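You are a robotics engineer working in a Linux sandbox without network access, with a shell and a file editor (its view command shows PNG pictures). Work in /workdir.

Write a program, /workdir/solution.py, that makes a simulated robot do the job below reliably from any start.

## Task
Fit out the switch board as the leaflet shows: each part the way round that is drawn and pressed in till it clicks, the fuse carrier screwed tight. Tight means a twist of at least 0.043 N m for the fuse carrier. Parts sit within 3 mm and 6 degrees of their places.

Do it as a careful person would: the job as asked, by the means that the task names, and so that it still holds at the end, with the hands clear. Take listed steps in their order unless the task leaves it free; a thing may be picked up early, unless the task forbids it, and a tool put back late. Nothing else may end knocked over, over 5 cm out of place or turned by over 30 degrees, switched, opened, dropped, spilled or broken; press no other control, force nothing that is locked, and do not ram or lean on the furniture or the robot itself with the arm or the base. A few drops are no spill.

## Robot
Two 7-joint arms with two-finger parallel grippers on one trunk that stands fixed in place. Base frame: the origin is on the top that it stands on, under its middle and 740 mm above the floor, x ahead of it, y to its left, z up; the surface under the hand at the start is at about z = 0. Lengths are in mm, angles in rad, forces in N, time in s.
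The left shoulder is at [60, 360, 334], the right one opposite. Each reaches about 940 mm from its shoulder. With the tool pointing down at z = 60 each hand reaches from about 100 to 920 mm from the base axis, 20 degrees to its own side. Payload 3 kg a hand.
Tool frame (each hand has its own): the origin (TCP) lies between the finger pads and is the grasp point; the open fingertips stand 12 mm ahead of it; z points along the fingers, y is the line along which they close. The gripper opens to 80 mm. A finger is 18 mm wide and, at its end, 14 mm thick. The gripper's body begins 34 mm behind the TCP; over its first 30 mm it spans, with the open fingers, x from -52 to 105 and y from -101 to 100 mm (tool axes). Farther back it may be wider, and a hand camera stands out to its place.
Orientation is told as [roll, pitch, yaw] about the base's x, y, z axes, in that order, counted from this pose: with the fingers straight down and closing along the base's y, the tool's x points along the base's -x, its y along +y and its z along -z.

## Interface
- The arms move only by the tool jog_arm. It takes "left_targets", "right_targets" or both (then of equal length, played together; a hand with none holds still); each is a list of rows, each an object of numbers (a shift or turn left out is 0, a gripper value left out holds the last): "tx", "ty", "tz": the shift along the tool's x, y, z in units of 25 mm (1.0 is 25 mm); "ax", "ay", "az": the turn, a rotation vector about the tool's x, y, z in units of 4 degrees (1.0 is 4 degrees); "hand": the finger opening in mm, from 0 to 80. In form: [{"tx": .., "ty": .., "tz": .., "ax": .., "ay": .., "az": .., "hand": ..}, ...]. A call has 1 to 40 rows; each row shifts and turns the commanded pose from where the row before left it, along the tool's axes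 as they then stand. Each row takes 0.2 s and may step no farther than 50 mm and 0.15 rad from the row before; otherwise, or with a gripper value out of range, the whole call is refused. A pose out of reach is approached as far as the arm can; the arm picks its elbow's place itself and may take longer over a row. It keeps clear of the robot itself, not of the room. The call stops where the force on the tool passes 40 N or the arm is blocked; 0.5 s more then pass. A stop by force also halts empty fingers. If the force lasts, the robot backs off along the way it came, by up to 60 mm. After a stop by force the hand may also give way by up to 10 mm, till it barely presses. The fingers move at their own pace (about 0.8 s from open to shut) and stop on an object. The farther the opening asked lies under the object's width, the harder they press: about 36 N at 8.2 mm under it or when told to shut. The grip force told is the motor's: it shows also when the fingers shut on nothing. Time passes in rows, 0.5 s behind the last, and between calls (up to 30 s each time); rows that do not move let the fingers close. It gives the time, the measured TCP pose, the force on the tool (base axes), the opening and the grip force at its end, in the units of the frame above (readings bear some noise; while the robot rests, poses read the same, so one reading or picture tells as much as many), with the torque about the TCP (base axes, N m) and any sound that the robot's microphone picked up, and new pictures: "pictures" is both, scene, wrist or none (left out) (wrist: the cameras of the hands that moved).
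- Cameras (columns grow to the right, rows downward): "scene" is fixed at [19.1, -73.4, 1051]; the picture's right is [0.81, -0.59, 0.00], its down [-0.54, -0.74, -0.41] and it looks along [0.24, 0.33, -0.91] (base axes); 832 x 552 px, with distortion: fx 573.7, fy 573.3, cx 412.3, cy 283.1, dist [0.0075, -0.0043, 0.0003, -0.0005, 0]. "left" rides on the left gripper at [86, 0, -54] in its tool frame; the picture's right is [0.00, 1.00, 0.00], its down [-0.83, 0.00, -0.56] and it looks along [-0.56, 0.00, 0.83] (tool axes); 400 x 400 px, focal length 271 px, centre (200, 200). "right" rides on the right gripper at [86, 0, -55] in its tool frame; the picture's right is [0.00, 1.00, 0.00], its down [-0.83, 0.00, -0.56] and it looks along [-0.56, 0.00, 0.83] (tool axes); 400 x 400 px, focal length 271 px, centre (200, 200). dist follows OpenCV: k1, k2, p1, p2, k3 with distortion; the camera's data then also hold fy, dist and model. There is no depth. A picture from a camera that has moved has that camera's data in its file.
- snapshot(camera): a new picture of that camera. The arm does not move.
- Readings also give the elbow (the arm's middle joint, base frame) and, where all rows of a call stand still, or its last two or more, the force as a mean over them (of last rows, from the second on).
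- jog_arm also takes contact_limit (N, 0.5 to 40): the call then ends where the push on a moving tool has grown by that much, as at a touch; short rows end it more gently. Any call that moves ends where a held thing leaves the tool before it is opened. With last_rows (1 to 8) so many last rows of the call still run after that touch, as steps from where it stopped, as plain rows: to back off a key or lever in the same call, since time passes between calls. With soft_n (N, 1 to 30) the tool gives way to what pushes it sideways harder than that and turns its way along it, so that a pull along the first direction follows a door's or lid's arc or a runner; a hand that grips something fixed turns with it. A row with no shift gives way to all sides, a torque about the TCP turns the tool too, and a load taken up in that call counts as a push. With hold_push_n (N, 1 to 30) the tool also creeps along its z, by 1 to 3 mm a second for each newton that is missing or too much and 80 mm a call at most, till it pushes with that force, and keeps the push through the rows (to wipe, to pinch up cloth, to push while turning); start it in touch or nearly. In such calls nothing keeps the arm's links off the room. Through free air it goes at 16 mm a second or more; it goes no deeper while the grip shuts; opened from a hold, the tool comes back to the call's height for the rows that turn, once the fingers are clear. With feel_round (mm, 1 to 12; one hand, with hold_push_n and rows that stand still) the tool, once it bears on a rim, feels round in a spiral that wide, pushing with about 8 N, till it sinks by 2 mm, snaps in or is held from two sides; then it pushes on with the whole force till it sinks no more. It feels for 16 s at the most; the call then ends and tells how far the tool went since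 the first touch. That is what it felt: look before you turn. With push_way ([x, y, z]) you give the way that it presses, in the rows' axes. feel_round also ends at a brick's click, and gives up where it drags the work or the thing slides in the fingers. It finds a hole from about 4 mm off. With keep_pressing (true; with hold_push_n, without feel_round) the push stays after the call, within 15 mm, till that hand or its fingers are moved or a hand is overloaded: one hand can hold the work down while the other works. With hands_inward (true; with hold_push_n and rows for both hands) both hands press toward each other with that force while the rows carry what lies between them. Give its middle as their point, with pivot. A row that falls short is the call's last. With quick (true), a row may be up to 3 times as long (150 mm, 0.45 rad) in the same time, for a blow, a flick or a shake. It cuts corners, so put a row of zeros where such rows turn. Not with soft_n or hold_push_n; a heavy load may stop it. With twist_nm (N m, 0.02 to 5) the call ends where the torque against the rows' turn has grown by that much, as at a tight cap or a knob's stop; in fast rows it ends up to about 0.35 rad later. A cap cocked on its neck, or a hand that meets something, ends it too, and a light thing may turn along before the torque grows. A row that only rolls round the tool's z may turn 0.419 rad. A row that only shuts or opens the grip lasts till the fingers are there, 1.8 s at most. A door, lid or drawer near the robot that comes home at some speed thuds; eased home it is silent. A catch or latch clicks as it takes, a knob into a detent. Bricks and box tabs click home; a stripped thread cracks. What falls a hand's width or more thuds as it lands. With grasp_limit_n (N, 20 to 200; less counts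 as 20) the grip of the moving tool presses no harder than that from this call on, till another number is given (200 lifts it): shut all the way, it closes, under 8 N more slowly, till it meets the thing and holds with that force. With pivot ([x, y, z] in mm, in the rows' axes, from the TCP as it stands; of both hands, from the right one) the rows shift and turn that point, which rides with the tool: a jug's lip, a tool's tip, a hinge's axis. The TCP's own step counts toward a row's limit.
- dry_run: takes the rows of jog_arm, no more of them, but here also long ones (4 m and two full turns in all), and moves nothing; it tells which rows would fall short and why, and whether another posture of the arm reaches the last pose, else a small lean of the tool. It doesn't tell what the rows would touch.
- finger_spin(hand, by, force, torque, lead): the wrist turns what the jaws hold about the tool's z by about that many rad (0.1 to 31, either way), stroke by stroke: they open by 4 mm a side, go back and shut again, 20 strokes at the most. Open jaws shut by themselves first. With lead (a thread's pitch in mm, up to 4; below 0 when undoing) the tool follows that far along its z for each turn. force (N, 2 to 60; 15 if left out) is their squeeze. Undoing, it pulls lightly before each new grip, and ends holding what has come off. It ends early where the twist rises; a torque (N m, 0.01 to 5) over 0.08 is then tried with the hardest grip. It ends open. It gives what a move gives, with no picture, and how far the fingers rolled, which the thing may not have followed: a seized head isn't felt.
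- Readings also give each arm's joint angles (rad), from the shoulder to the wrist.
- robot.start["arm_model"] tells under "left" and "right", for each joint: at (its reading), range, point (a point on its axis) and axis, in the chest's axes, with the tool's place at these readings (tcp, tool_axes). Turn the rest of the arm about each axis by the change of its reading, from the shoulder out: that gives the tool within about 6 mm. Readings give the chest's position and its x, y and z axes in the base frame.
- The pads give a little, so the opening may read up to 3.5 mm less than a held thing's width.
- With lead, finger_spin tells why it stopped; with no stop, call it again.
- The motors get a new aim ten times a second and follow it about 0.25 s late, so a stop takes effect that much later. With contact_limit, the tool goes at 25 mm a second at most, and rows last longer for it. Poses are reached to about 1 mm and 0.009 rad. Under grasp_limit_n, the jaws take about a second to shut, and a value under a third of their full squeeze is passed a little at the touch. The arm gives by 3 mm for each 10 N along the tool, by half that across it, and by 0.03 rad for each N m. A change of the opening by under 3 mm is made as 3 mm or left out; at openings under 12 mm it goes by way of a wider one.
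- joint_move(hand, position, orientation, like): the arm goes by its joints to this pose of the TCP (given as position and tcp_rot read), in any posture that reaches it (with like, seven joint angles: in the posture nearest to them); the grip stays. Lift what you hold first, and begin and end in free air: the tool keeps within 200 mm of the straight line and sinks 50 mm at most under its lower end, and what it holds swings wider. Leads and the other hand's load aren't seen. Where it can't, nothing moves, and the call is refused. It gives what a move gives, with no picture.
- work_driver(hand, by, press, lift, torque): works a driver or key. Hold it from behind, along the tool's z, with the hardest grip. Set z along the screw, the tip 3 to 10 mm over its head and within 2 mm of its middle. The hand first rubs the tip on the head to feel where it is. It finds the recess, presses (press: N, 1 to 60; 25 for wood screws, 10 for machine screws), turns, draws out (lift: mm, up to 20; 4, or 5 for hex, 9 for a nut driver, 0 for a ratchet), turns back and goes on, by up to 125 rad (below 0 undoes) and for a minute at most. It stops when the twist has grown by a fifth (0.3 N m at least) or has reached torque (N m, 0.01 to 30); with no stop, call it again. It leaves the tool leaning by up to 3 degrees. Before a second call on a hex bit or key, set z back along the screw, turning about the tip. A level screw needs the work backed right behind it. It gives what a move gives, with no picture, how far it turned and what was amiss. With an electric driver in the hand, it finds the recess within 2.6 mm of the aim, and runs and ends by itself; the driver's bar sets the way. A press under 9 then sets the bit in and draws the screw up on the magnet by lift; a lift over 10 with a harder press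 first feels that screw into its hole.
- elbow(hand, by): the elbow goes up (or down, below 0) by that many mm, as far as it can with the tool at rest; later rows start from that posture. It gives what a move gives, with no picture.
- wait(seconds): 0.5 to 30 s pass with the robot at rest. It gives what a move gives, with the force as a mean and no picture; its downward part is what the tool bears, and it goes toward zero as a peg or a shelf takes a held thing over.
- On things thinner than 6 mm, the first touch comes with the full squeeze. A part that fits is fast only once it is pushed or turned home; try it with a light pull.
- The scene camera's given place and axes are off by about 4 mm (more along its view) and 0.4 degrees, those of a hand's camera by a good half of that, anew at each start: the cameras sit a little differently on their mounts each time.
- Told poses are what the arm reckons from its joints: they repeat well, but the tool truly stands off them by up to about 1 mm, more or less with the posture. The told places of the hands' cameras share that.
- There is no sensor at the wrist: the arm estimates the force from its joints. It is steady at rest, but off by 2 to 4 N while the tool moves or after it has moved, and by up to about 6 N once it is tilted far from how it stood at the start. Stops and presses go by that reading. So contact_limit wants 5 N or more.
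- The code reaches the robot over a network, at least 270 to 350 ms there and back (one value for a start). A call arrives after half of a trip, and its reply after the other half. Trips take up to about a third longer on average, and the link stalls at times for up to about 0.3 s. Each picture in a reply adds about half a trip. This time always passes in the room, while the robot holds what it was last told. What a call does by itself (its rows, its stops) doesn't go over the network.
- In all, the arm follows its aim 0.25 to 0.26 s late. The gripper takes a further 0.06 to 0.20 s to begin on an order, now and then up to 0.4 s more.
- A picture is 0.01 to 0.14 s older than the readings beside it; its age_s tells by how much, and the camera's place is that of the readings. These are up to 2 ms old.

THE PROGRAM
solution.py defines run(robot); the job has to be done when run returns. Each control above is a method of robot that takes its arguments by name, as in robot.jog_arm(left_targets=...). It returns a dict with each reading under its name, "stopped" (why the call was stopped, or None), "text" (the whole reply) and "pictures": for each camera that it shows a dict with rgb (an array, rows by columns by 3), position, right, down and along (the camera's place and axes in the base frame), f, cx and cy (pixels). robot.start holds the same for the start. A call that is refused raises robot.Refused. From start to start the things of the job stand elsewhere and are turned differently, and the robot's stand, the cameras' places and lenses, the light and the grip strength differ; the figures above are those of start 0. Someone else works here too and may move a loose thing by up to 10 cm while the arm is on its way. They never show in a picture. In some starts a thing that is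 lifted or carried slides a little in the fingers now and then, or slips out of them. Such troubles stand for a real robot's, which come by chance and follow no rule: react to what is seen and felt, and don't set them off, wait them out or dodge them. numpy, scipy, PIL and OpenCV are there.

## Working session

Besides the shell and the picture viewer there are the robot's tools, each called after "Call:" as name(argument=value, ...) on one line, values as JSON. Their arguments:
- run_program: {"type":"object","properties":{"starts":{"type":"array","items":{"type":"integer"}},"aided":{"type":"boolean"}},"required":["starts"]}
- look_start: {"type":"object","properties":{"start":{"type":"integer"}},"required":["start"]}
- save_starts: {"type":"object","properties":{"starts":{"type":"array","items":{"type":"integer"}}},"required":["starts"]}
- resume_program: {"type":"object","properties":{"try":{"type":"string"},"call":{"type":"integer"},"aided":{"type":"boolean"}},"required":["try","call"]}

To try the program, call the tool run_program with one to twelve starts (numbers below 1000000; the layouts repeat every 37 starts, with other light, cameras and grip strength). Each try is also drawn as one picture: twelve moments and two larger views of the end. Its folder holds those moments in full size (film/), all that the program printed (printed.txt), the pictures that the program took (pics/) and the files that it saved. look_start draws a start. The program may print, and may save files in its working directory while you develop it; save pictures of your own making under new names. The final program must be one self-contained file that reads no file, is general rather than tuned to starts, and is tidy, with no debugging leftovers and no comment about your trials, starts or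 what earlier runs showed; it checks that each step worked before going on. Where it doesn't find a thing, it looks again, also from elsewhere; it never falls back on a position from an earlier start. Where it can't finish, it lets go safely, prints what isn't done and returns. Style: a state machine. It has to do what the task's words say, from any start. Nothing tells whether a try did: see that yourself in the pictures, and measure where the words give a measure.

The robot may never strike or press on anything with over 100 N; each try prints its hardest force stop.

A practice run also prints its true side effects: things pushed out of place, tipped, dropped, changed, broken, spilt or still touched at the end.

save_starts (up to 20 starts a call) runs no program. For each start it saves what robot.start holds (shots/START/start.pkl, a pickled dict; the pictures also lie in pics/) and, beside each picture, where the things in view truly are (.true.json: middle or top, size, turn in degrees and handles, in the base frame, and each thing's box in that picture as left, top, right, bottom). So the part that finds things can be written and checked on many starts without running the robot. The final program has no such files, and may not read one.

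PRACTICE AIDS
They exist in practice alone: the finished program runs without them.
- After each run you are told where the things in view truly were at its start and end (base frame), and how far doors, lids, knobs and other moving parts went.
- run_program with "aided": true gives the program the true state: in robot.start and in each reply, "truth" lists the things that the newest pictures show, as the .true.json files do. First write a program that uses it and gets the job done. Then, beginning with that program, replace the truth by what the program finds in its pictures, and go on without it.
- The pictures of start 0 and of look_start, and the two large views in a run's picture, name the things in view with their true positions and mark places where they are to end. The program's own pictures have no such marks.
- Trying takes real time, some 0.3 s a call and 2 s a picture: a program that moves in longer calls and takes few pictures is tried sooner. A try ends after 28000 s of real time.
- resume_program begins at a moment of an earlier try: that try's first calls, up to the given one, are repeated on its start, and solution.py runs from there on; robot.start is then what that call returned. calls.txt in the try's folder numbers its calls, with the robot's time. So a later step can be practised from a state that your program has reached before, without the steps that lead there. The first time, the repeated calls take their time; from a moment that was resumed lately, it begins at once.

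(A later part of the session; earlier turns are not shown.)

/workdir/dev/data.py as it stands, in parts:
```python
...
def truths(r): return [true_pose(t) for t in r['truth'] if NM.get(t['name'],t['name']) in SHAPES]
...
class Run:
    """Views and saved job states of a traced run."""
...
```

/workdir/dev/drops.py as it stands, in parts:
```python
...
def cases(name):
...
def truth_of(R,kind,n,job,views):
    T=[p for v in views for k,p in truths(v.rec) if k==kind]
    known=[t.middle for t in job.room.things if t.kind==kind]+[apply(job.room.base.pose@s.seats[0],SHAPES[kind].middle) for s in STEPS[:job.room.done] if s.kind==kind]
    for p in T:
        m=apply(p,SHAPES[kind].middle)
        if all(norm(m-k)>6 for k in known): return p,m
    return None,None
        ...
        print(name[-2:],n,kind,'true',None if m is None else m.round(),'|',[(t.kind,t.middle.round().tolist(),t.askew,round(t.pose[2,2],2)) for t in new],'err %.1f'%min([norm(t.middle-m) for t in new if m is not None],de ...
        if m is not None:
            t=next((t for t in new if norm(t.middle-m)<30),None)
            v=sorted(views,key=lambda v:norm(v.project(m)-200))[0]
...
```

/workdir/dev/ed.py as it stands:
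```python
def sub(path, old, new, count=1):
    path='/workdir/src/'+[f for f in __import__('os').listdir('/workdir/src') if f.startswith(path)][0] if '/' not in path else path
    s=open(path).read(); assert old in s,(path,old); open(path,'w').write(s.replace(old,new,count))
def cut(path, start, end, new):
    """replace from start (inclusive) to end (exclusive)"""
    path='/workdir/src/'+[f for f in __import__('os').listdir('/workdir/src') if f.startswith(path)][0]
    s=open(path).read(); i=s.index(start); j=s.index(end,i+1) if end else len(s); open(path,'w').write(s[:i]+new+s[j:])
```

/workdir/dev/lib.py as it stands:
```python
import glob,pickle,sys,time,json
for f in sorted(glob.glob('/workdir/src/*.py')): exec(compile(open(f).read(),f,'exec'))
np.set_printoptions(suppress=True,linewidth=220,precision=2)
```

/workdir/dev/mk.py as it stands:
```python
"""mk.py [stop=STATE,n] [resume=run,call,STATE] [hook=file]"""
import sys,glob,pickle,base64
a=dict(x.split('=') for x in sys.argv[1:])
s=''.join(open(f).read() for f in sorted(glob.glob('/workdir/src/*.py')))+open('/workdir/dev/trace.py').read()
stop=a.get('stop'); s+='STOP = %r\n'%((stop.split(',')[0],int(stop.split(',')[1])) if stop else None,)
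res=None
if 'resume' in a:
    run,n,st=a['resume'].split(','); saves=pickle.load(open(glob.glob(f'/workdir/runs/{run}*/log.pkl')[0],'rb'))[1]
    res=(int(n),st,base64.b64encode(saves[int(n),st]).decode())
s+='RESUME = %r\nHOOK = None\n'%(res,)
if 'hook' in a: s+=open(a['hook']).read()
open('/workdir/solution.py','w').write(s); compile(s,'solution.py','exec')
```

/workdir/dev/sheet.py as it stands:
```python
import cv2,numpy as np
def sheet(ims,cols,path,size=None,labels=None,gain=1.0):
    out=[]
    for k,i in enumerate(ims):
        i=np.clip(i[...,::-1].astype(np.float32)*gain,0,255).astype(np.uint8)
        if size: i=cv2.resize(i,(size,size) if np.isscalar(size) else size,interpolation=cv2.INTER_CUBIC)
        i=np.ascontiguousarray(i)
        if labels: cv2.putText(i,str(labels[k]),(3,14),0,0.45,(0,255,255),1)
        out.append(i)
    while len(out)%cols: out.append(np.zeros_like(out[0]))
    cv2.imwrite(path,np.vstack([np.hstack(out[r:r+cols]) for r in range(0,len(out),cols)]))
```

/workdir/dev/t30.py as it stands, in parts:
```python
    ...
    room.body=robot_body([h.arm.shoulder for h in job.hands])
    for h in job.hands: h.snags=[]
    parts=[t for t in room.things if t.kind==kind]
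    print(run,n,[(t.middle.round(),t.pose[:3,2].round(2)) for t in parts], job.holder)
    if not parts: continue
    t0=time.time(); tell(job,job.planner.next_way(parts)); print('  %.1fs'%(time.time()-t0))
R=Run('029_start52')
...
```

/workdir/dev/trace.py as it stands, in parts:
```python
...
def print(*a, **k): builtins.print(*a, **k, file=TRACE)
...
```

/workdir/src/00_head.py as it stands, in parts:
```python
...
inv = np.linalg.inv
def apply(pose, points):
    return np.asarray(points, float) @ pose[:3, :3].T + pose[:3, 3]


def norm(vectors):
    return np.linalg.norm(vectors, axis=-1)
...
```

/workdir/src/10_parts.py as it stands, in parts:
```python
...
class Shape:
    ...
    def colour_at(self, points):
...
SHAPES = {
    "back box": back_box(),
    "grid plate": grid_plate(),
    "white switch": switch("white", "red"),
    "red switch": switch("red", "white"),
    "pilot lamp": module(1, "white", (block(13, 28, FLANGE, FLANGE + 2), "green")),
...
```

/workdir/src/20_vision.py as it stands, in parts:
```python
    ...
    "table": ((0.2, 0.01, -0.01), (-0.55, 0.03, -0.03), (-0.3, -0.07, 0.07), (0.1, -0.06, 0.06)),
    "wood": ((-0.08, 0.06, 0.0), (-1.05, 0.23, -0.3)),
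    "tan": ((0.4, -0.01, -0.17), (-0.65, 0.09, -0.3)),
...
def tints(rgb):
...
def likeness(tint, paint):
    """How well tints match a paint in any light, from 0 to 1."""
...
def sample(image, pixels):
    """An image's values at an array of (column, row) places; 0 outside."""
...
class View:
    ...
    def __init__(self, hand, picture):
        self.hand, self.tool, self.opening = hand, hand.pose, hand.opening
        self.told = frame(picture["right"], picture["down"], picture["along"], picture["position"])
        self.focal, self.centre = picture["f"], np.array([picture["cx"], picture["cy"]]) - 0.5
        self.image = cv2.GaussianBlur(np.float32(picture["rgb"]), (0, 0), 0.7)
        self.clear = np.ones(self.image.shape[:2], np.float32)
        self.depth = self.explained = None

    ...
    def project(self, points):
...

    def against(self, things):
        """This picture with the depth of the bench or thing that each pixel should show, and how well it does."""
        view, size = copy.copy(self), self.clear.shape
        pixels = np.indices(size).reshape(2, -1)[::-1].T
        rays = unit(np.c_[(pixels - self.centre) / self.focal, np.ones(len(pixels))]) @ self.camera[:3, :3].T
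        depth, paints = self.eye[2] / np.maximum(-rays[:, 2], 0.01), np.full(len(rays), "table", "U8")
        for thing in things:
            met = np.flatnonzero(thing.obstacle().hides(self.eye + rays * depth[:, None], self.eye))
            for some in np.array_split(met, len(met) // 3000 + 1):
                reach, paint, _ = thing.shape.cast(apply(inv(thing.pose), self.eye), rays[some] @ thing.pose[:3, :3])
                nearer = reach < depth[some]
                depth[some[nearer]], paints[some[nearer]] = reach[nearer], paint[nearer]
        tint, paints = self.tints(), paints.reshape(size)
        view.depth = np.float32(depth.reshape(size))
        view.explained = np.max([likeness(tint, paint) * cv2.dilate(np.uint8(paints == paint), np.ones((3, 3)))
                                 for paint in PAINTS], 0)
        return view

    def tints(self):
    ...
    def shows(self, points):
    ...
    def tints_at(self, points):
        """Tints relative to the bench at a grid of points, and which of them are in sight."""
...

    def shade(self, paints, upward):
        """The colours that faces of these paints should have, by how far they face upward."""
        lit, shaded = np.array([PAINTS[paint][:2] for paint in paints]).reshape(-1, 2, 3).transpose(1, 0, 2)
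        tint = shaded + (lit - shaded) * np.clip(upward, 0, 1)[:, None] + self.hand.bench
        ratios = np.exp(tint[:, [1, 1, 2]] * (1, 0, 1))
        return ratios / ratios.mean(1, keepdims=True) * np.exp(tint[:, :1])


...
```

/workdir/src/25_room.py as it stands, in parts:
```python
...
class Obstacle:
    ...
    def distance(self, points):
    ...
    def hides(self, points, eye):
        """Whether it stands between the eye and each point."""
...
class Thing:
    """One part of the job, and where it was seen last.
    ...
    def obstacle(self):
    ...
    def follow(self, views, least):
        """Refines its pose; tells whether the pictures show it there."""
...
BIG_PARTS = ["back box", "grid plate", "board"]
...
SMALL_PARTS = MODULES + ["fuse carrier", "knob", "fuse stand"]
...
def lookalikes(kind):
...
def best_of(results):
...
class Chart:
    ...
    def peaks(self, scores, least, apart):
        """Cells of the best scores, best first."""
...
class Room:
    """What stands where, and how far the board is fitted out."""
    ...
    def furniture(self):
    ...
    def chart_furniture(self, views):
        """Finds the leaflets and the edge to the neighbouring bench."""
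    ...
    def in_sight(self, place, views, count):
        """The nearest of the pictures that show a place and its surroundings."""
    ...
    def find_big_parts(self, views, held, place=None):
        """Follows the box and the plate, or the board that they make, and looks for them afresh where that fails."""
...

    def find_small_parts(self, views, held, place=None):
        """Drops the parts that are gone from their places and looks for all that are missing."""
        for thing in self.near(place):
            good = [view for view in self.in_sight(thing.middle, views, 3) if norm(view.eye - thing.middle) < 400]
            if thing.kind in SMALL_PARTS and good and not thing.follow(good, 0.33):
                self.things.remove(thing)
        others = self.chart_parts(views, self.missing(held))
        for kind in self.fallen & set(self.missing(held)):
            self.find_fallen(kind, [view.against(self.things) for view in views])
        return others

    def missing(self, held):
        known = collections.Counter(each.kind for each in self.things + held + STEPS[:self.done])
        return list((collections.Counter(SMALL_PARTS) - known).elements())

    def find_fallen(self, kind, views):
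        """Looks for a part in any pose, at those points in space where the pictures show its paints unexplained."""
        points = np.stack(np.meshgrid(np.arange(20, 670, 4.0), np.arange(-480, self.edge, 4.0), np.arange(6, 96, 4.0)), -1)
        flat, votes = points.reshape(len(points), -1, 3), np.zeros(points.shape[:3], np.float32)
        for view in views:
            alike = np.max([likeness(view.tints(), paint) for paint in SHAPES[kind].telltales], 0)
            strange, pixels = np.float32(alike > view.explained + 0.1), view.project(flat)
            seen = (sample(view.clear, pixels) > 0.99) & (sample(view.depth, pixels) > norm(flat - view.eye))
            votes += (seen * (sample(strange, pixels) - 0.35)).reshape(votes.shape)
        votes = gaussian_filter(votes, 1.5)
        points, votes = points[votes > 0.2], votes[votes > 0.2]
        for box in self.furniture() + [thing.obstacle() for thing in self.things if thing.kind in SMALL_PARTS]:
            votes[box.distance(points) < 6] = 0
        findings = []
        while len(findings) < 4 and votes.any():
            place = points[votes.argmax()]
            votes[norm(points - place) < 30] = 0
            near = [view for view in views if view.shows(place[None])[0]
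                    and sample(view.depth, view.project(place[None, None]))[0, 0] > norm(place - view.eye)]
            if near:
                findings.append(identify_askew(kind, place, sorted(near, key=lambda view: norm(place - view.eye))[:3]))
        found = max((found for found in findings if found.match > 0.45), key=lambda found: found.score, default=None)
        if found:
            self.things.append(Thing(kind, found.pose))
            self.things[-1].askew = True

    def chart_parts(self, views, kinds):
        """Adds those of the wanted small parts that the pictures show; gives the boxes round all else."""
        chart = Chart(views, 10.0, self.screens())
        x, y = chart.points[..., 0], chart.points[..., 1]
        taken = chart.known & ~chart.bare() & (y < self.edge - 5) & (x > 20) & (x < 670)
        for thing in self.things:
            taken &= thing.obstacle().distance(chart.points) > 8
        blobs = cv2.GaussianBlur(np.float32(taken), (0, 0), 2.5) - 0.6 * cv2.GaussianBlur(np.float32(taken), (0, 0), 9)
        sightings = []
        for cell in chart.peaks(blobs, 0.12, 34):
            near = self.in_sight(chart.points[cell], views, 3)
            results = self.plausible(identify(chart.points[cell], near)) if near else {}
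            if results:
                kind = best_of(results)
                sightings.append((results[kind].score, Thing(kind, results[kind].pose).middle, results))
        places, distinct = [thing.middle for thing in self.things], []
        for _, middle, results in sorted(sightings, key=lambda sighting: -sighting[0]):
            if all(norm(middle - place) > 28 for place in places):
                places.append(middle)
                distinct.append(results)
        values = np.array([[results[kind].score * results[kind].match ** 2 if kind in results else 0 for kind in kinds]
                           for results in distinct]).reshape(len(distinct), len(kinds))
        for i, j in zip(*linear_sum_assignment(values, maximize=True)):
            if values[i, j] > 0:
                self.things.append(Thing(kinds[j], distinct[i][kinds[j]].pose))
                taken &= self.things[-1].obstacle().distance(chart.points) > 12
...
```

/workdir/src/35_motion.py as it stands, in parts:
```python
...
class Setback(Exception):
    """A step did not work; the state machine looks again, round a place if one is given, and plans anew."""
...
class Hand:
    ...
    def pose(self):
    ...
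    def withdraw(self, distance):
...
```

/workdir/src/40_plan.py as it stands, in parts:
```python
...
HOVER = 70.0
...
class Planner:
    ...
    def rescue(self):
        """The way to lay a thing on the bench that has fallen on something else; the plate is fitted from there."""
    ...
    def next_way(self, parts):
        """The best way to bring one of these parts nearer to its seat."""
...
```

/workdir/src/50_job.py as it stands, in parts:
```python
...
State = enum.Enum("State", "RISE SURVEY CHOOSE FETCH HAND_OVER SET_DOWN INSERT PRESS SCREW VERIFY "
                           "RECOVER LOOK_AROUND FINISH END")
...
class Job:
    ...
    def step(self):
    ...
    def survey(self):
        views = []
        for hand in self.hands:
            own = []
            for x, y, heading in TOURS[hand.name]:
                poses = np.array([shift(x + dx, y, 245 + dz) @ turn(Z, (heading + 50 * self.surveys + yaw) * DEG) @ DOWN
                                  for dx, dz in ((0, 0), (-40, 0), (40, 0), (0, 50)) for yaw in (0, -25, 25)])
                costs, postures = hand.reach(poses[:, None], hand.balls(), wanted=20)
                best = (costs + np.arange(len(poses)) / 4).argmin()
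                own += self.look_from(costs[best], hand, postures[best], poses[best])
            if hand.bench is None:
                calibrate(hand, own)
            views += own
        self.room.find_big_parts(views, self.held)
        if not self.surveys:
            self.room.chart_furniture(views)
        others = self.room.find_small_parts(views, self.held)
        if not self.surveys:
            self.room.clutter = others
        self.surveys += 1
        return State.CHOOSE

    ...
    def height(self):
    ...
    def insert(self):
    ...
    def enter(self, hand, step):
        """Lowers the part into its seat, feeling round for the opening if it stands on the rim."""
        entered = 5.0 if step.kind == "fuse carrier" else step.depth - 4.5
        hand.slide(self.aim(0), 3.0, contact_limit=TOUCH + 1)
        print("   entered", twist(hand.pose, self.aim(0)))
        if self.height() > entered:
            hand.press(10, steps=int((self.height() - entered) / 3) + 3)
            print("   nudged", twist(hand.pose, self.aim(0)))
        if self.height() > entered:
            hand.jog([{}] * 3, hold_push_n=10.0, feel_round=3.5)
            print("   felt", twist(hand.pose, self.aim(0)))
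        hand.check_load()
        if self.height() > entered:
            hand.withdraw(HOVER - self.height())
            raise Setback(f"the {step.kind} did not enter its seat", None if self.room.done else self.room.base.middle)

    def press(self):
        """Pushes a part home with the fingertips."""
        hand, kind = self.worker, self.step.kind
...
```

View /tmp/a.png

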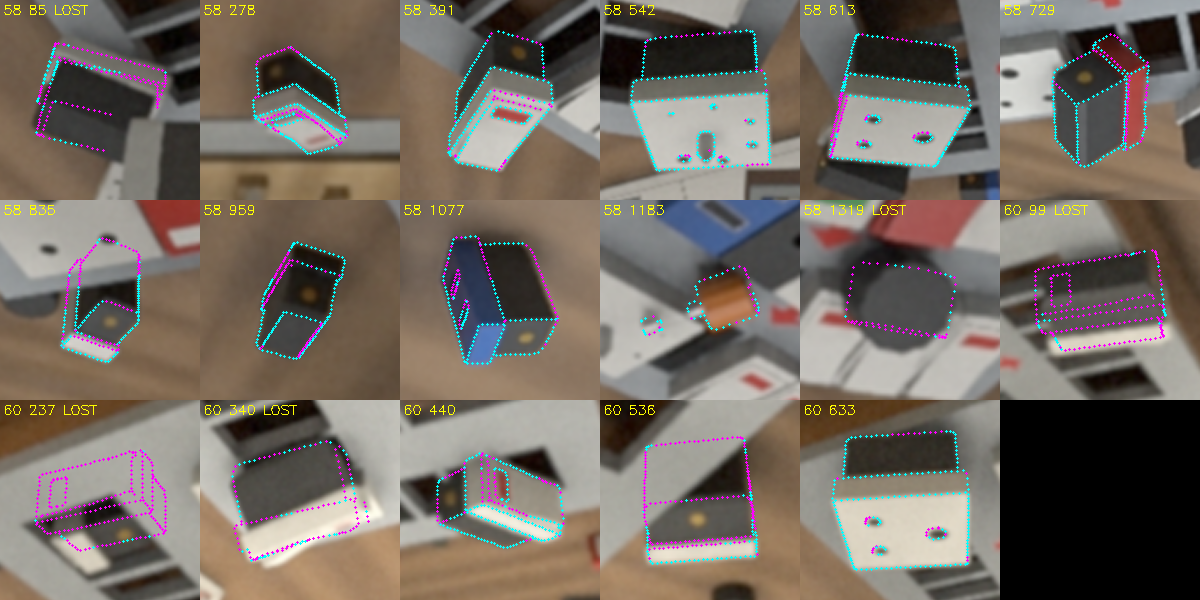

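```bash
cd /workdir && cat > dev/t34.py <<'E'
__name__='x'; exec(open('dev/drops.py').read())
ims=[]
ia=identify_askew
def identify_askew(kind,place,views):
    f=ia(kind,place,views); print('   cand',place,len(views),'->',apply(f.pose,SHAPES[kind].middle).round(),'score %.0f match %.2f'%(f.score,f.match)); return f
for name,only in (('031_start58',(85,1319,391)),('031_start60',(99,340,237))):
    for R,kind,n,views in cases(name):
        if n not in only: continue
        job=R.job(n,'LOOK_AROUND'); room=job.room; room.things=[t for t in room.things if not t.askew]
        p,m=truth_of(R,kind,n,job,views); print(n,kind,m)
        vs=[v.against(room.things) for v in views]; room.find_fallen(kind,vs); identify_askew(kind,m,vs)
        for v in vs:
            alike=np.max([likeness(v.tints(),paint) for paint in SHAPES[kind].telltales],0)
            im=v.image.copy(); im[(alike>v.explained+.1)&(v.clear>.5)]=(255,0,255); im=np.uint8(im*.6+v.image*.4); cv2.circle(im,tuple(v.project(m).astype(int).tolist()),35,(0,255,0),1); ims.append(im)
sheet(ims,6,'/tmp/a.png',size=250)
E
python3 dev/t34.py
```

```text
85 white switch [305. 174.  74.]
   cand [536. 244.  54.] 3 -> [542. 243.  68.] score 140 match 0.29
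   cand [556. 232.  18.] 3 -> [572. 239.   7.] score 221 match 0.42
   cand [548. 260.  30.] 3 -> [547. 272.  45.] score 199 match 0.37
   cand [524. 224.  74.] 3 -> [536. 235.  77.] score 137 match 0.28
   cand [305. 174.  74.] 3 -> [305. 174.  74.] score 403 match 0.55
391 white switch [385. 216.  76.]
   cand [392. 224.  82.] 3 -> [385. 216.  76.] score 755 match 0.69
   cand [372. 208.  66.] 3 -> [385. 216.  76.] score 750 match 0.69
   cand [584. 368.  94.] 2 -> [601. 355.  79.] score 156 match 0.40
   cand [596. 396.  90.] 2 -> [594. 397.  71.] score 175 match 0.42
   cand [385. 216.  76.] 3 -> [385. 216.  76.] score 553 match 0.59
1319 knob [330. 187.  73.]
   cand [332. 184.  70.] 3 -> [331. 187.  72.] score 176 match 0.52
   cand [ 24. 248.  58.] 1 -> [ 32. 264.  41.] score 257 match 0.59
   cand [ 56. 248.  66.] 1 -> [ 67. 263.  56.] score 173 match 0.51
   cand [ 88. 248.  74.] 1 -> [ 81. 262.  61.] score 198 match 0.54
   cand [330. 187.  73.] 3 -> [331. 187.  71.] score 179 match 0.53
99 white switch [434. 128.  69.]
   cand [564. 160.  34.] 3 -> [570. 150.  23.] score 126 match 0.30
   cand [552. 200.  78.] 3 -> [560. 206.  86.] score 135 match 0.29
   cand [560. 208.  26.] 3 -> [572. 202.  22.] score 184 match 0.36
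   cand [564. 184.  54.] 3 -> [575. 172.  60.] score 111 match 0.27
   cand [434. 128.  69.] 3 -> [434. 128.  69.] score 475 match 0.57
237 white switch [328. 134.  34.]
   cand [324. 136.  54.] 3 -> [331. 135.  46.] score 88 match 0.25
   cand [ 524. -344.   18.] 2 -> [ 512. -355.   24.] score 455 match 0.53
   cand [136. -68.  94.] 2 -> [120. -71.  96.] score 218 match 0.38
   cand [ 520. -316.   30.] 2 -> [ 511. -324.   34.] score 439 match 0.52
   cand [328. 134.  34.] 3 -> [328. 134.  34.] score 102 match 0.28
340 white switch [406. 122.  75.]
   cand [328. 136.  54.] 3 -> [331. 135.  46.] score 65 match 0.24
   cand [92.  4. 94.] 2 -> [108.  -8.  89.] score 146 match 0.30
   cand [48. 32. 34.] 2 -> [41. 30. 23.] score 184 match 0.33
   cand [80. 32. 42.] 2 -> [78. 29. 34.] score 131 match 0.29
   cand [406. 122.  75.] 3 -> [407. 123.  74.] score 270 match 0.45
```

View /tmp/a.png

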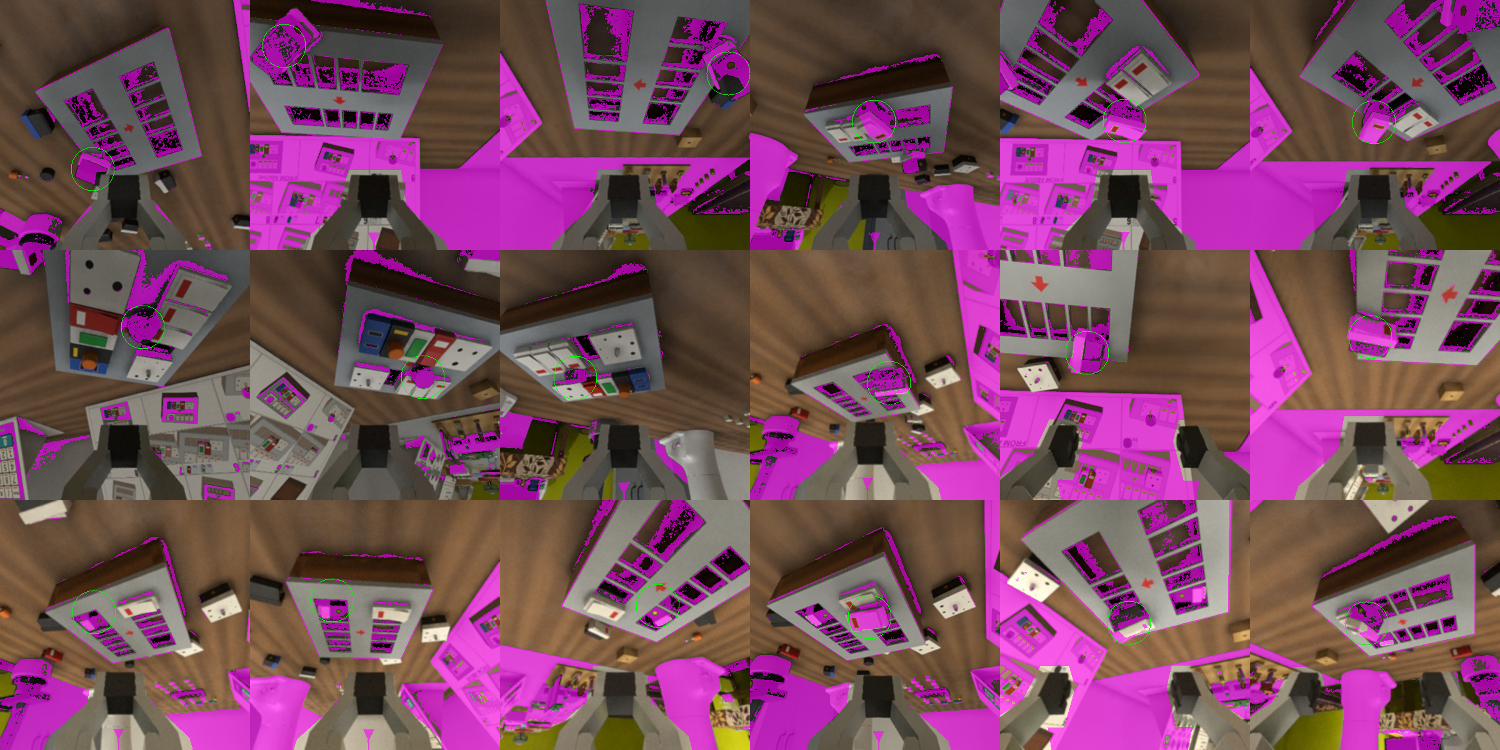

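```bash
cd /workdir && python3 - <<'E'
import sys; sys.path.insert(0,'dev')
from ed import *
sub('20','''    def against(self, things):
        """This picture with the depth of the bench or thing that each pixel should show, and how well it does."""
''','''    def against(self, things, furniture):
        """This picture without the furniture, with the depth of what each pixel should show and how well it does."""
''')
sub('20','''        view.depth = np.float32(depth.reshape(size))
''','''        covered = np.any([box.hides(self.eye + rays * depth[:, None], self.eye) for box in furniture], 0)
        view.depth = np.float32(depth.reshape(size))
        view.open = self.clear * ~covered.reshape(size)
''')
sub('20','self.depth = self.explained = None','self.depth = self.explained = self.open = None')
sub('20','"""This picture without the furniture, with the depth of what each pixel should show and how well it does."""','"""This picture with the depth of what each pixel should show, how well it does, and where no furniture is."""')
cut('25','    def find_fallen(','    def chart_parts(','''    def find_fallen(self, kind, views):
        """Looks for a part in any pose on or beside the other things, where the pictures show its paints unexplained."""
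        views = [view.against(self.things, self.furniture()) for view in views]
        points = np.stack(np.meshgrid(np.arange(20, 670, 4.0), np.arange(-480, self.edge, 4.0), np.arange(6, 96, 4.0)), -1)
        flat, votes = points.reshape(len(points), -1, 3), np.zeros(points.shape[:3], np.float32)
        for view in views:
            alike = np.max([likeness(view.tints(), paint) for paint in SHAPES[kind].telltales], 0)
            strange, pixels = np.float32(alike > view.explained + 0.1), view.project(flat)
            seen = (sample(view.open, pixels) > 0.99) & (sample(view.depth, pixels) > norm(flat - view.eye))
            votes += (seen * (sample(strange, pixels) - 0.35)).reshape(votes.shape)
        votes = gaussian_filter(votes, 1.5)
        points, votes = points[votes > 0.2], votes[votes > 0.2]
        votes *= np.min([thing.obstacle().distance(points) for thing in self.things], 0) < 22
        for box in self.furniture() + [thing.obstacle() for thing in self.things if thing.kind in SMALL_PARTS]:
            votes[box.distance(points) < 4] = 0
        findings = []
        while len(findings) < 4 and votes.any():
            place = points[votes.argmax()]
            votes[norm(points - place) < 30] = 0
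            near = [view for view in views if view.shows(place[None])[0]
                    and sample(view.depth, view.project(place[None, None]))[0, 0] > norm(place - view.eye)]
            if near:
                findings.append(identify_askew(kind, place, sorted(near, key=lambda view: norm(place - view.eye))[:3]))
        found = max((found for found in findings if found.match > 0.4), key=lambda found: found.score, default=None)
        if found:
            self.things.append(Thing(kind, found.pose))
            self.things[-1].askew = True

''')
sub('25','self.find_fallen(kind, [view.against(self.things) for view in views])','self.find_fallen(kind, views)')
E
sed -i 's/vs=\[v.against(room.things) for v in views\]; room.find_fallen(kind,vs)/vs=[v.against(room.things,room.furniture()) for v in views]; room.find_fallen(kind,views)/' dev/t34.py; python3 dev/t34.py
cat > dev/t35.py <<'E'
exec(open('dev/data.py').read())
# all sightings of every search, true or ghost
out=[]
for name in sys.argv[1:]:
    R=Run(name); keys=sorted(R.saves,key=lambda k:k[0])
    for n,st in keys:
        if st not in('SURVEY','LOOK_AROUND') or n<10: continue
        end=min([k[0] for k in keys if k[0]>n] or [0]); views=[R.view(k) for k in sorted(R.looks) if n<k<=end]
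        if not views: continue
        job=R.job(n,st); room=job.room; room.things=[t for t in room.things if t.kind in BIG_PARTS]
        T=[(k,apply(p,SHAPES[k].middle)) for v in views for k,p in truths(v.rec)]
        pl=Room.plausible
        def spy(self,res):
            r=pl(self,res)
            if r:
                k=best_of(r); m=Thing(k,r[k].pose).middle; true=any(norm(m-q)<8 and kk in lookalikes(k) for kk,q in T)
                out.append((true,st[0],k,r[k].match,r[k].score,min([c.distance(m) for c in room.clutter],default=99),m))
            return r
        Room.plausible=spy; room.chart_parts(views,[]); Room.plausible=pl
print('true', np.percentile([o[3] for o in out if o[0]],[0,2,5,10,25,50,75]),len([o for o in out if o[0]]))
for o in sorted([o for o in out if not o[0]],key=lambda o:-o[3])[:30]: print(o[1],o[2],'%.2f %.0f clutter %.0f'%o[3:6],o[6].round())
print(len([o for o in out if not o[0]]))
E
python3 dev/t35.py 031_start58 031_start60
```

```text
85 white switch [305. 174.  74.]
   cand [296. 176.  66.] 3 -> [305. 174.  74.] score 404 match 0.55
   cand [324. 160.  66.] 3 -> [309. 172.  76.] score 81 match 0.25
   cand [348. 264.  54.] 3 -> [350. 258.  42.] score 19 match 0.14
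   cand [404. 148.  30.] 2 -> [412. 146.  39.] score 83 match 0.28
   cand [305. 174.  74.] 3 -> [305. 174.  74.] score 403 match 0.55
391 white switch [385. 216.  76.]
   cand [392. 224.  82.] 3 -> [385. 216.  76.] score 755 match 0.69
   cand [372. 208.  66.] 3 -> [385. 216.  76.] score 750 match 0.69
   cand [328. 100.  70.] 3 -> [312.  93.  73.] score 194 match 0.42
   cand [312. 180.   6.] 3 -> [316. 189.  21.] score 47 match 0.18
   cand [385. 216.  76.] 3 -> [385. 216.  76.] score 553 match 0.59
1319 knob [330. 187.  73.]
   cand [332. 184.  70.] 3 -> [331. 187.  72.] score 176 match 0.52
   cand [336.  52.   6.] 1 -> [327.  47.   9.] score 19 match 0.18
   cand [304. 196.  66.] 3 -> [320. 191.  62.] score 14 match 0.16
   cand [330. 187.  73.] 3 -> [331. 187.  71.] score 179 match 0.53
99 white switch [434. 128.  69.]
   cand [428. 132.  70.] 3 -> [434. 128.  69.] score 473 match 0.57
   cand [412. 148.  50.] 2 -> [422. 132.  59.] score 93 match 0.27
   cand [456. 128.  58.] 3 -> [443. 123.  58.] score 132 match 0.33
   cand [348. 148.  34.] 1 -> [350. 135.  34.] score 44 match 0.16
   cand [434. 128.  69.] 3 -> [434. 128.  69.] score 475 match 0.57
237 white switch [328. 134.  34.]
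   cand [324. 136.  54.] 3 -> [331. 135.  46.] score 88 match 0.25
   cand [312. 116.  34.] 3 -> [327. 127.  45.] score 78 match 0.24
   cand [308.  88.  18.] 2 -> [316. 110.  37.] score 96 match 0.24
   cand [340. 116.  70.] 3 -> [331. 120.  57.] score 43 match 0.19
   cand [328. 134.  34.] 3 -> [328. 134.  34.] score 102 match 0.28
340 white switch [406. 122.  75.]
   cand [328. 136.  54.] 3 -> [331. 135.  46.] score 65 match 0.24
   cand [408. 104.  62.] 3 -> [403. 116.  76.] score 104 match 0.29
   cand [316. 160.  38.] 2 -> [328. 148.  25.] score 69 match 0.21
   cand [312. 120.  34.] 3 -> [325. 133.  34.] score 66 match 0.23
   cand [406. 122.  75.] 3 -> [407. 123.  74.] score 270 match 0.45
true [0.4  0.44 0.46 0.49 0.58 0.67 0.76] 336
L pilot lamp 0.76 1775 clutter 155 [ 186. -193.   11.]
L pilot lamp 0.76 1768 clutter 155 [ 186. -193.   11.]
L fuse holder 0.67 1932 clutter 146 [249. 126.  16.]
L knob 0.65 805 clutter 215 [ 108. -116.   14.]
L fuse holder 0.63 1202 clutter 157 [ 191. -190.   16.]
L knob 0.61 780 clutter 50 [ 370. -465.   14.]
L fuse holder 0.61 1124 clutter 69 [ 364. -484.   11.]
L fuse stand 0.61 974 clutter 390 [262. 336.  12.]
L knob 0.60 510 clutter 201 [ 126. -121.   14.]
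L knob 0.58 595 clutter 149 [ 194. -197.   14.]
L knob 0.57 706 clutter 381 [235.  93.  14.]
L fuse holder 0.57 958 clutter 209 [ 102. -130.   11.]
L knob 0.57 620 clutter 161 [ 214. -129.    8.]
L fuse holder 0.57 325 clutter 249 [198. -42.  11.]
L fuse holder 0.56 1367 clutter 59 [ 358. -474.   16.]
L knob 0.55 604 clutter 149 [ 194. -197.    8.]
L fuse holder 0.55 1285 clutter 59 [ 358. -474.   16.]
L fuse holder 0.55 1422 clutter 242 [200. -49.  11.]
L knob 0.55 534 clutter 168 [ 211. -122.    8.]
L pilot lamp 0.53 817 clutter 93 [ 359. -246.   11.]
L pilot lamp 0.53 806 clutter 92 [ 359. -247.   11.]
L white switch 0.53 1120 clutter 127 [ 486. -259.   11.]
L knob 0.53 618 clutter 114 [ 374. -523.   14.]
L socket 0.53 2202 clutter 24 [508.  39.  16.]
L fuse holder 0.53 716 clutter 75 [ 271. -489.   11.]
L knob 0.52 520 clutter 59 [169. 158.  14.]
L fuse holder 0.52 773 clutter 74 [ 270. -488.   11.]
L fuse stand 0.52 1587 clutter 410 [257. 358.  12.]
L knob 0.52 534 clutter 165 [ 212. -125.    8.]
L fuse holder 0.52 1667 clutter 277 [190. -16.  16.]
141
```

```bash
cd /workdir && cat > dev/t36.py <<'E'
exec(open('dev/data.py').read())
for name,ns in (('031_start58',(88,394)),('031_start60',(102,344,440))):
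    R=Run(name)
    for n in ns:
        n=min(k for k in R.looks if k>=n); v=R.view(n); b=R.job(n).room.base
        g=np.stack(np.broadcast_arrays(np.arange(-65,66,2.)[:,None],np.r_[-50:-24:2.],57.),-1); P=apply(b.pose,g); t,seen=v.tints_at(P)
        t=t[seen]; t=t[t[:,0]<-1.0]; print(name,n,len(t),np.percentile(t,[10,50,90],axis=0).T.round(2).tolist() if len(t) else '')
E
python3 dev/t36.py
```

```text
031_start58 89 492 [[-1.87, -1.53, -1.26], [-0.0, 0.11, 0.16], [-0.12, -0.04, 0.08]]
031_start58 395 124 [[-2.2, -1.73, -1.16], [-0.06, 0.1, 0.21], [-0.1, 0.1, 0.2]]
031_start60 105 0 
031_start60 346 125 [[-2.36, -1.97, -1.06], [-0.17, -0.02, 0.17], [0.04, 0.14, 0.22]]
031_start60 442 337 [[-2.16, -1.29, -1.12], [-0.25, -0.17, 0.27], [-0.09, 0.17, 0.22]]
```

```bash
cd /workdir && python3 - <<'E'
import sys; sys.path.insert(0,'dev')
from ed import *
sub('20','"wood": ((-0.08, 0.06, 0.0), (-1.05, 0.23, -0.3)),','"wood": ((-0.08, 0.06, 0.0), (-1.05, 0.23, -0.3), (-1.6, 0.1, 0.0), (-2.3, 0.0, 0.14)),')
cut('25','    def find_small_parts(','    def missing(','''    def find_small_parts(self, views, held, place=None):
        """Drops the parts that are gone from their places and looks for all that are missing."""
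        for thing in self.near(place):
            good = [view for view in self.in_sight(thing.middle, views, 3) if norm(view.eye - thing.middle) < 400]
            if thing.kind in SMALL_PARTS and good and not thing.follow(good, 0.33):
                doubted = place is not None and norm((thing.middle - place)[:2]) < 30
                if doubted or any(view.shows_bench(thing.middle) for view in good):
                    self.things.remove(thing)
        others = self.chart_parts(views, self.missing(held), place)
        for kind in self.fallen & set(self.missing(held)):
            self.find_fallen(kind, views)
        return others

''')
sub('25','def chart_parts(self, views, kinds):','def chart_parts(self, views, kinds, place=None):')
sub('25','''        sightings = []
        for cell in chart.peaks(blobs, 0.12, 34):''','''        blobs *= (y > -420) & (place is None or norm(chart.points - place) < 260)
        sightings = []
        for cell in chart.peaks(blobs, 0.12, 34):''')
sub('25','''            if all(norm(middle - place) > 28 for place in places):''','''            if all(norm(middle - other) > 28 for other in places):''')
sub('20','''    def shade(self''','''    def shows_bench(self, place):
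        tint, _ = self.tints_at(place + np.array([[X, -X, Y, -Y]]) * 3)
        return likeness(tint, "table").min() > 0.4

    def shade(self''')
sub('25','while len(findings) < 4 and votes.any():','while len(findings) < 5 and votes.any():')
sub('25','votes[norm(points - place) < 30] = 0','votes[norm(points - place) < 22] = 0')
sub('50','''        self.room.find_big_parts(views, self.held)
        if not self.surveys:
            self.room.chart_furniture(views)
''','''        self.room.find_big_parts(views, self.held)
        if not self.surveys:
            self.room.chart_furniture(views)
        if self.setbacks > 6:
            self.room.things = [thing for thing in self.room.things if thing.sure or thing.kind in BIG_PARTS]
''')
sub('50','''            hand.withdraw(HOVER - self.height())
            raise Setback(f"the {step.kind} did not enter its seat", None if self.room.done else self.room.base.middle)
''','''            hand.withdraw(HOVER - self.height())
            self.purpose = State.SET_DOWN if self.setbacks % 3 == 2 else State.INSERT
            puzzling = self.setbacks % 3 == 1 or not self.room.done
            raise Setback(f"the {step.kind} did not enter its seat", self.room.base.middle if puzzling else None)
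''')
E
python3 dev/drops.py 031_start58 031_start60 | cut -c1-200
```

```text
58 85 white switch true [305. 174.  74.] | [('white switch', [278.0, 153.0, 49.0], True, np.float64(-0.97))] err 42.1 gone [] 9s
58 278 white switch true [315. 450.  18.] | [('white switch', [317.0, 446.0, 18.0], False, np.float64(1.0))] err 4.1 gone [] 1s
58 391 white switch true [385. 216.  76.] | [('white switch', [385.0, 216.0, 76.0], True, np.float64(1.0))] err 0.7 gone [] 10s
58 542 fan regulator true [407. 186.  80.] | [('fan regulator', [408.0, 186.0, 79.0], True, np.float64(1.0))] err 1.4 gone [] 13s
58 613 socket true [297. 143.  74.] | [('socket', [298.0, 143.0, 73.0], True, np.float64(1.0))] err 1.0 gone [] 12s
58 729 red switch true [296. 147.  74.] | [('red switch', [296.0, 147.0, 74.0], True, np.float64(-0.59))] err 0.7 gone [] 11s
58 835 pilot lamp true [186. 132.  22.] | [('pilot lamp', [187.0, 132.0, 21.0], False, np.float64(0.12))] err 1.0 gone [] 2s
58 959 fuse holder true [271.  -4.  16.] | [('fuse holder', [271.0, -4.0, 16.0], False, np.float64(-1.0))] err 0.5 gone [] 2s
58 1077 charging port true [386.  24.  22.] | [('charging port', [386.0, 24.0, 22.0], False, np.float64(0.13))] err 0.7 gone [] 2s
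58 1183 fuse carrier true [369. 149.  69.] | [('fuse carrier', [369.0, 149.0, 69.0], True, np.float64(-0.2))] err 0.4 gone [] 6s
58 1319 knob true [330. 187.  73.] | [('knob', [331.0, 187.0, 71.0], True, np.float64(0.86))] err 1.8 gone [] 7s
60 99 white switch true [434. 128.  69.] | [('white switch', [434.0, 128.0, 69.0], True, np.float64(0.09))] err 0.2 gone [] 12s
60 237 white switch true [328. 134.  34.] | [] err 999.0 gone [] 10s
60 340 white switch true [406. 122.  75.] | [('white switch', [407.0, 123.0, 74.0], True, np.float64(0.83))] err 1.2 gone [] 11s
60 440 white switch true [324.  50.  69.] | [('white switch', [324.0, 51.0, 69.0], True, np.float64(0.09))] err 0.8 gone [] 12s
60 536 fan regulator true [337. -40.  23.] | [('fan regulator', [338.0, -40.0, 22.0], False, np.float64(0.13))] err 1.0 gone [] 2s
60 633 socket true [349. 162.  74.] | [('socket', [349.0, 162.0, 74.0], True, np.float64(1.0))] err 0.3 gone [] 12s
```

```bash
cd /workdir && python3 - <<'E'
import sys; sys.path.insert(0,'dev')
from ed import *
sub('25','''        found = max((found for found in findings if found.match > 0.4), key=lambda found: found.score, default=None)
''','''        findings = [found for found in findings if found.match > 0.4 and self.has_space(Thing(kind, found.pose))]
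        found = max(findings, key=lambda found: found.score, default=None)
''')
sub('25','''    def chart_parts(''','''    def has_space(self, thing):
        """Whether a thing would stick neither in the bench nor in another."""
        core = thing.middle + (apply(thing.pose, thing.shape.bulk) - thing.middle) * np.array([0, 0.4, 0.75])[:, None, None]
        core = core.reshape(-1, 3)
        return core[:, 2].min() > 0 and all((other.shape.colour_at(apply(inv(other.pose), core)) == "table").all()
                                            for other in self.things)

    def chart_parts(''')
E
sed -i "s/(('031_start58',(85,1319,391)),('031_start60',(99,340,237)))/(('031_start58',(85,)),)/" dev/t34.py; python3 dev/t34.py
```

```text
85 white switch [305. 174.  74.]
   cand [296. 176.  66.] 3 -> [305. 174.  74.] score 406 match 0.55
   cand [316. 164.  70.] 3 -> [305. 174.  74.] score 404 match 0.55
   cand [236. 112.   6.] 1 -> [235. 114.  -1.] score 307 match 0.42
   cand [276. 152.  50.] 1 -> [278. 153.  49.] score 511 match 0.55
   cand [280. 176.  50.] 2 -> [292. 164.  57.] score 176 match 0.35
   cand [305. 174.  74.] 3 -> [305. 174.  74.] score 415 match 0.56
```

View /tmp/a.png

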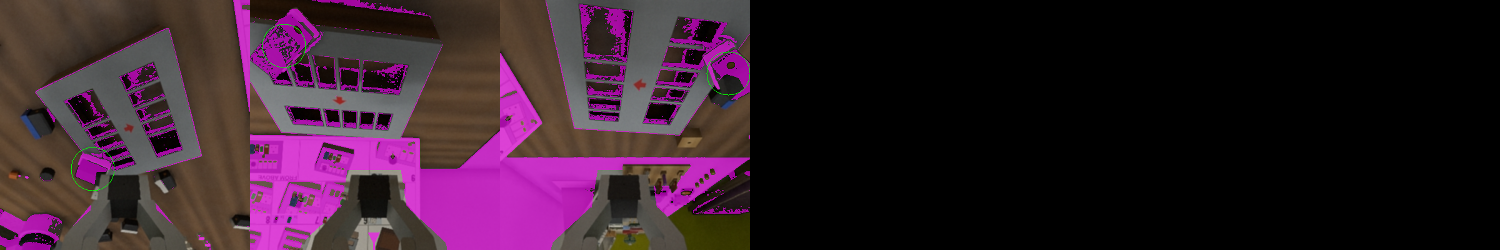

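```bash
cd /workdir && python3 - <<'E'
import sys; sys.path.insert(0,'dev')
from ed import *
sub('25','''            if near:
                findings.append(identify_askew''','''            if len(near) > 1:
                findings.append(identify_askew''')
s=open('dev/drops.py').read()
s=s.replace("""        if m is not None:
            t=next""","""        if new:
            for h in job.hands: h.snags=[]
            w=job.planner.rescue() or job.planner.next_way(new); print('      way %.1f'%w.cost,w and (w.thing.kind,w.purpose.name,w.width,(w.thing.pose@inv(w.grip))[:3,2].round(1)),flush=True)
        if m is not None:
            t=next""")
open('dev/drops.py','w').write(s)
E
python3 dev/drops.py 031_start58:85:729:1183:1319:835 031_start60:99:340 | cut -c1-200
```

```text
58 85 white switch true [305. 174.  74.] | [('white switch', [305.0, 174.0, 74.0], True, np.float64(-0.97))] err 0.5 gone [] 11s
      way 15.8 ('white switch', 'SET_DOWN', np.float64(28.0), array([-0.1,  0.1, -1. ]))
58 729 red switch true [296. 147.  74.] | [('red switch', [296.0, 147.0, 74.0], True, np.float64(-0.59))] err 0.7 gone [] 12s
      way 16.9 ('red switch', 'SET_DOWN', np.float64(48.0), array([ 0.1,  0.1, -1. ]))
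58 835 pilot lamp true [186. 132.  22.] | [('pilot lamp', [187.0, 132.0, 21.0], False, np.float64(0.12))] err 1.0 gone [] 2s
      way 6.3 ('pilot lamp', 'SET_DOWN', np.float64(24.0), array([ 0.1, -0. , -1. ]))
58 1183 fuse carrier true [369. 149.  69.] | [('fuse carrier', [369.0, 149.0, 69.0], True, np.float64(-0.2))] err 0.4 gone [] 6s
      way 18.9 ('fuse carrier', 'SET_DOWN', np.float64(16.0), array([-0.1, -0. , -1. ]))
58 1319 knob true [330. 187.  73.] | [('knob', [331.0, 187.0, 71.0], True, np.float64(0.86))] err 1.8 gone [] 6s
      way 8.5 ('knob', 'SET_DOWN', np.float64(32.0), array([-0.,  0., -1.]))
60 99 white switch true [434. 128.  69.] | [('white switch', [434.0, 128.0, 69.0], True, np.float64(0.09))] err 0.2 gone [] 12s
      way 15.5 ('white switch', 'SET_DOWN', np.float64(48.0), array([-0. , -0.1, -1. ]))
60 340 white switch true [406. 122.  75.] | [('white switch', [407.0, 123.0, 74.0], True, np.float64(0.83))] err 1.2 gone [] 10s
      way 15.2 ('white switch', 'SET_DOWN', np.float64(48.0), array([-0., -0., -1.]))
```

```bash
cd /workdir && python3 dev/mk.py
cp -r src /workdir/dev/src_032
```

```text
(no output)
```

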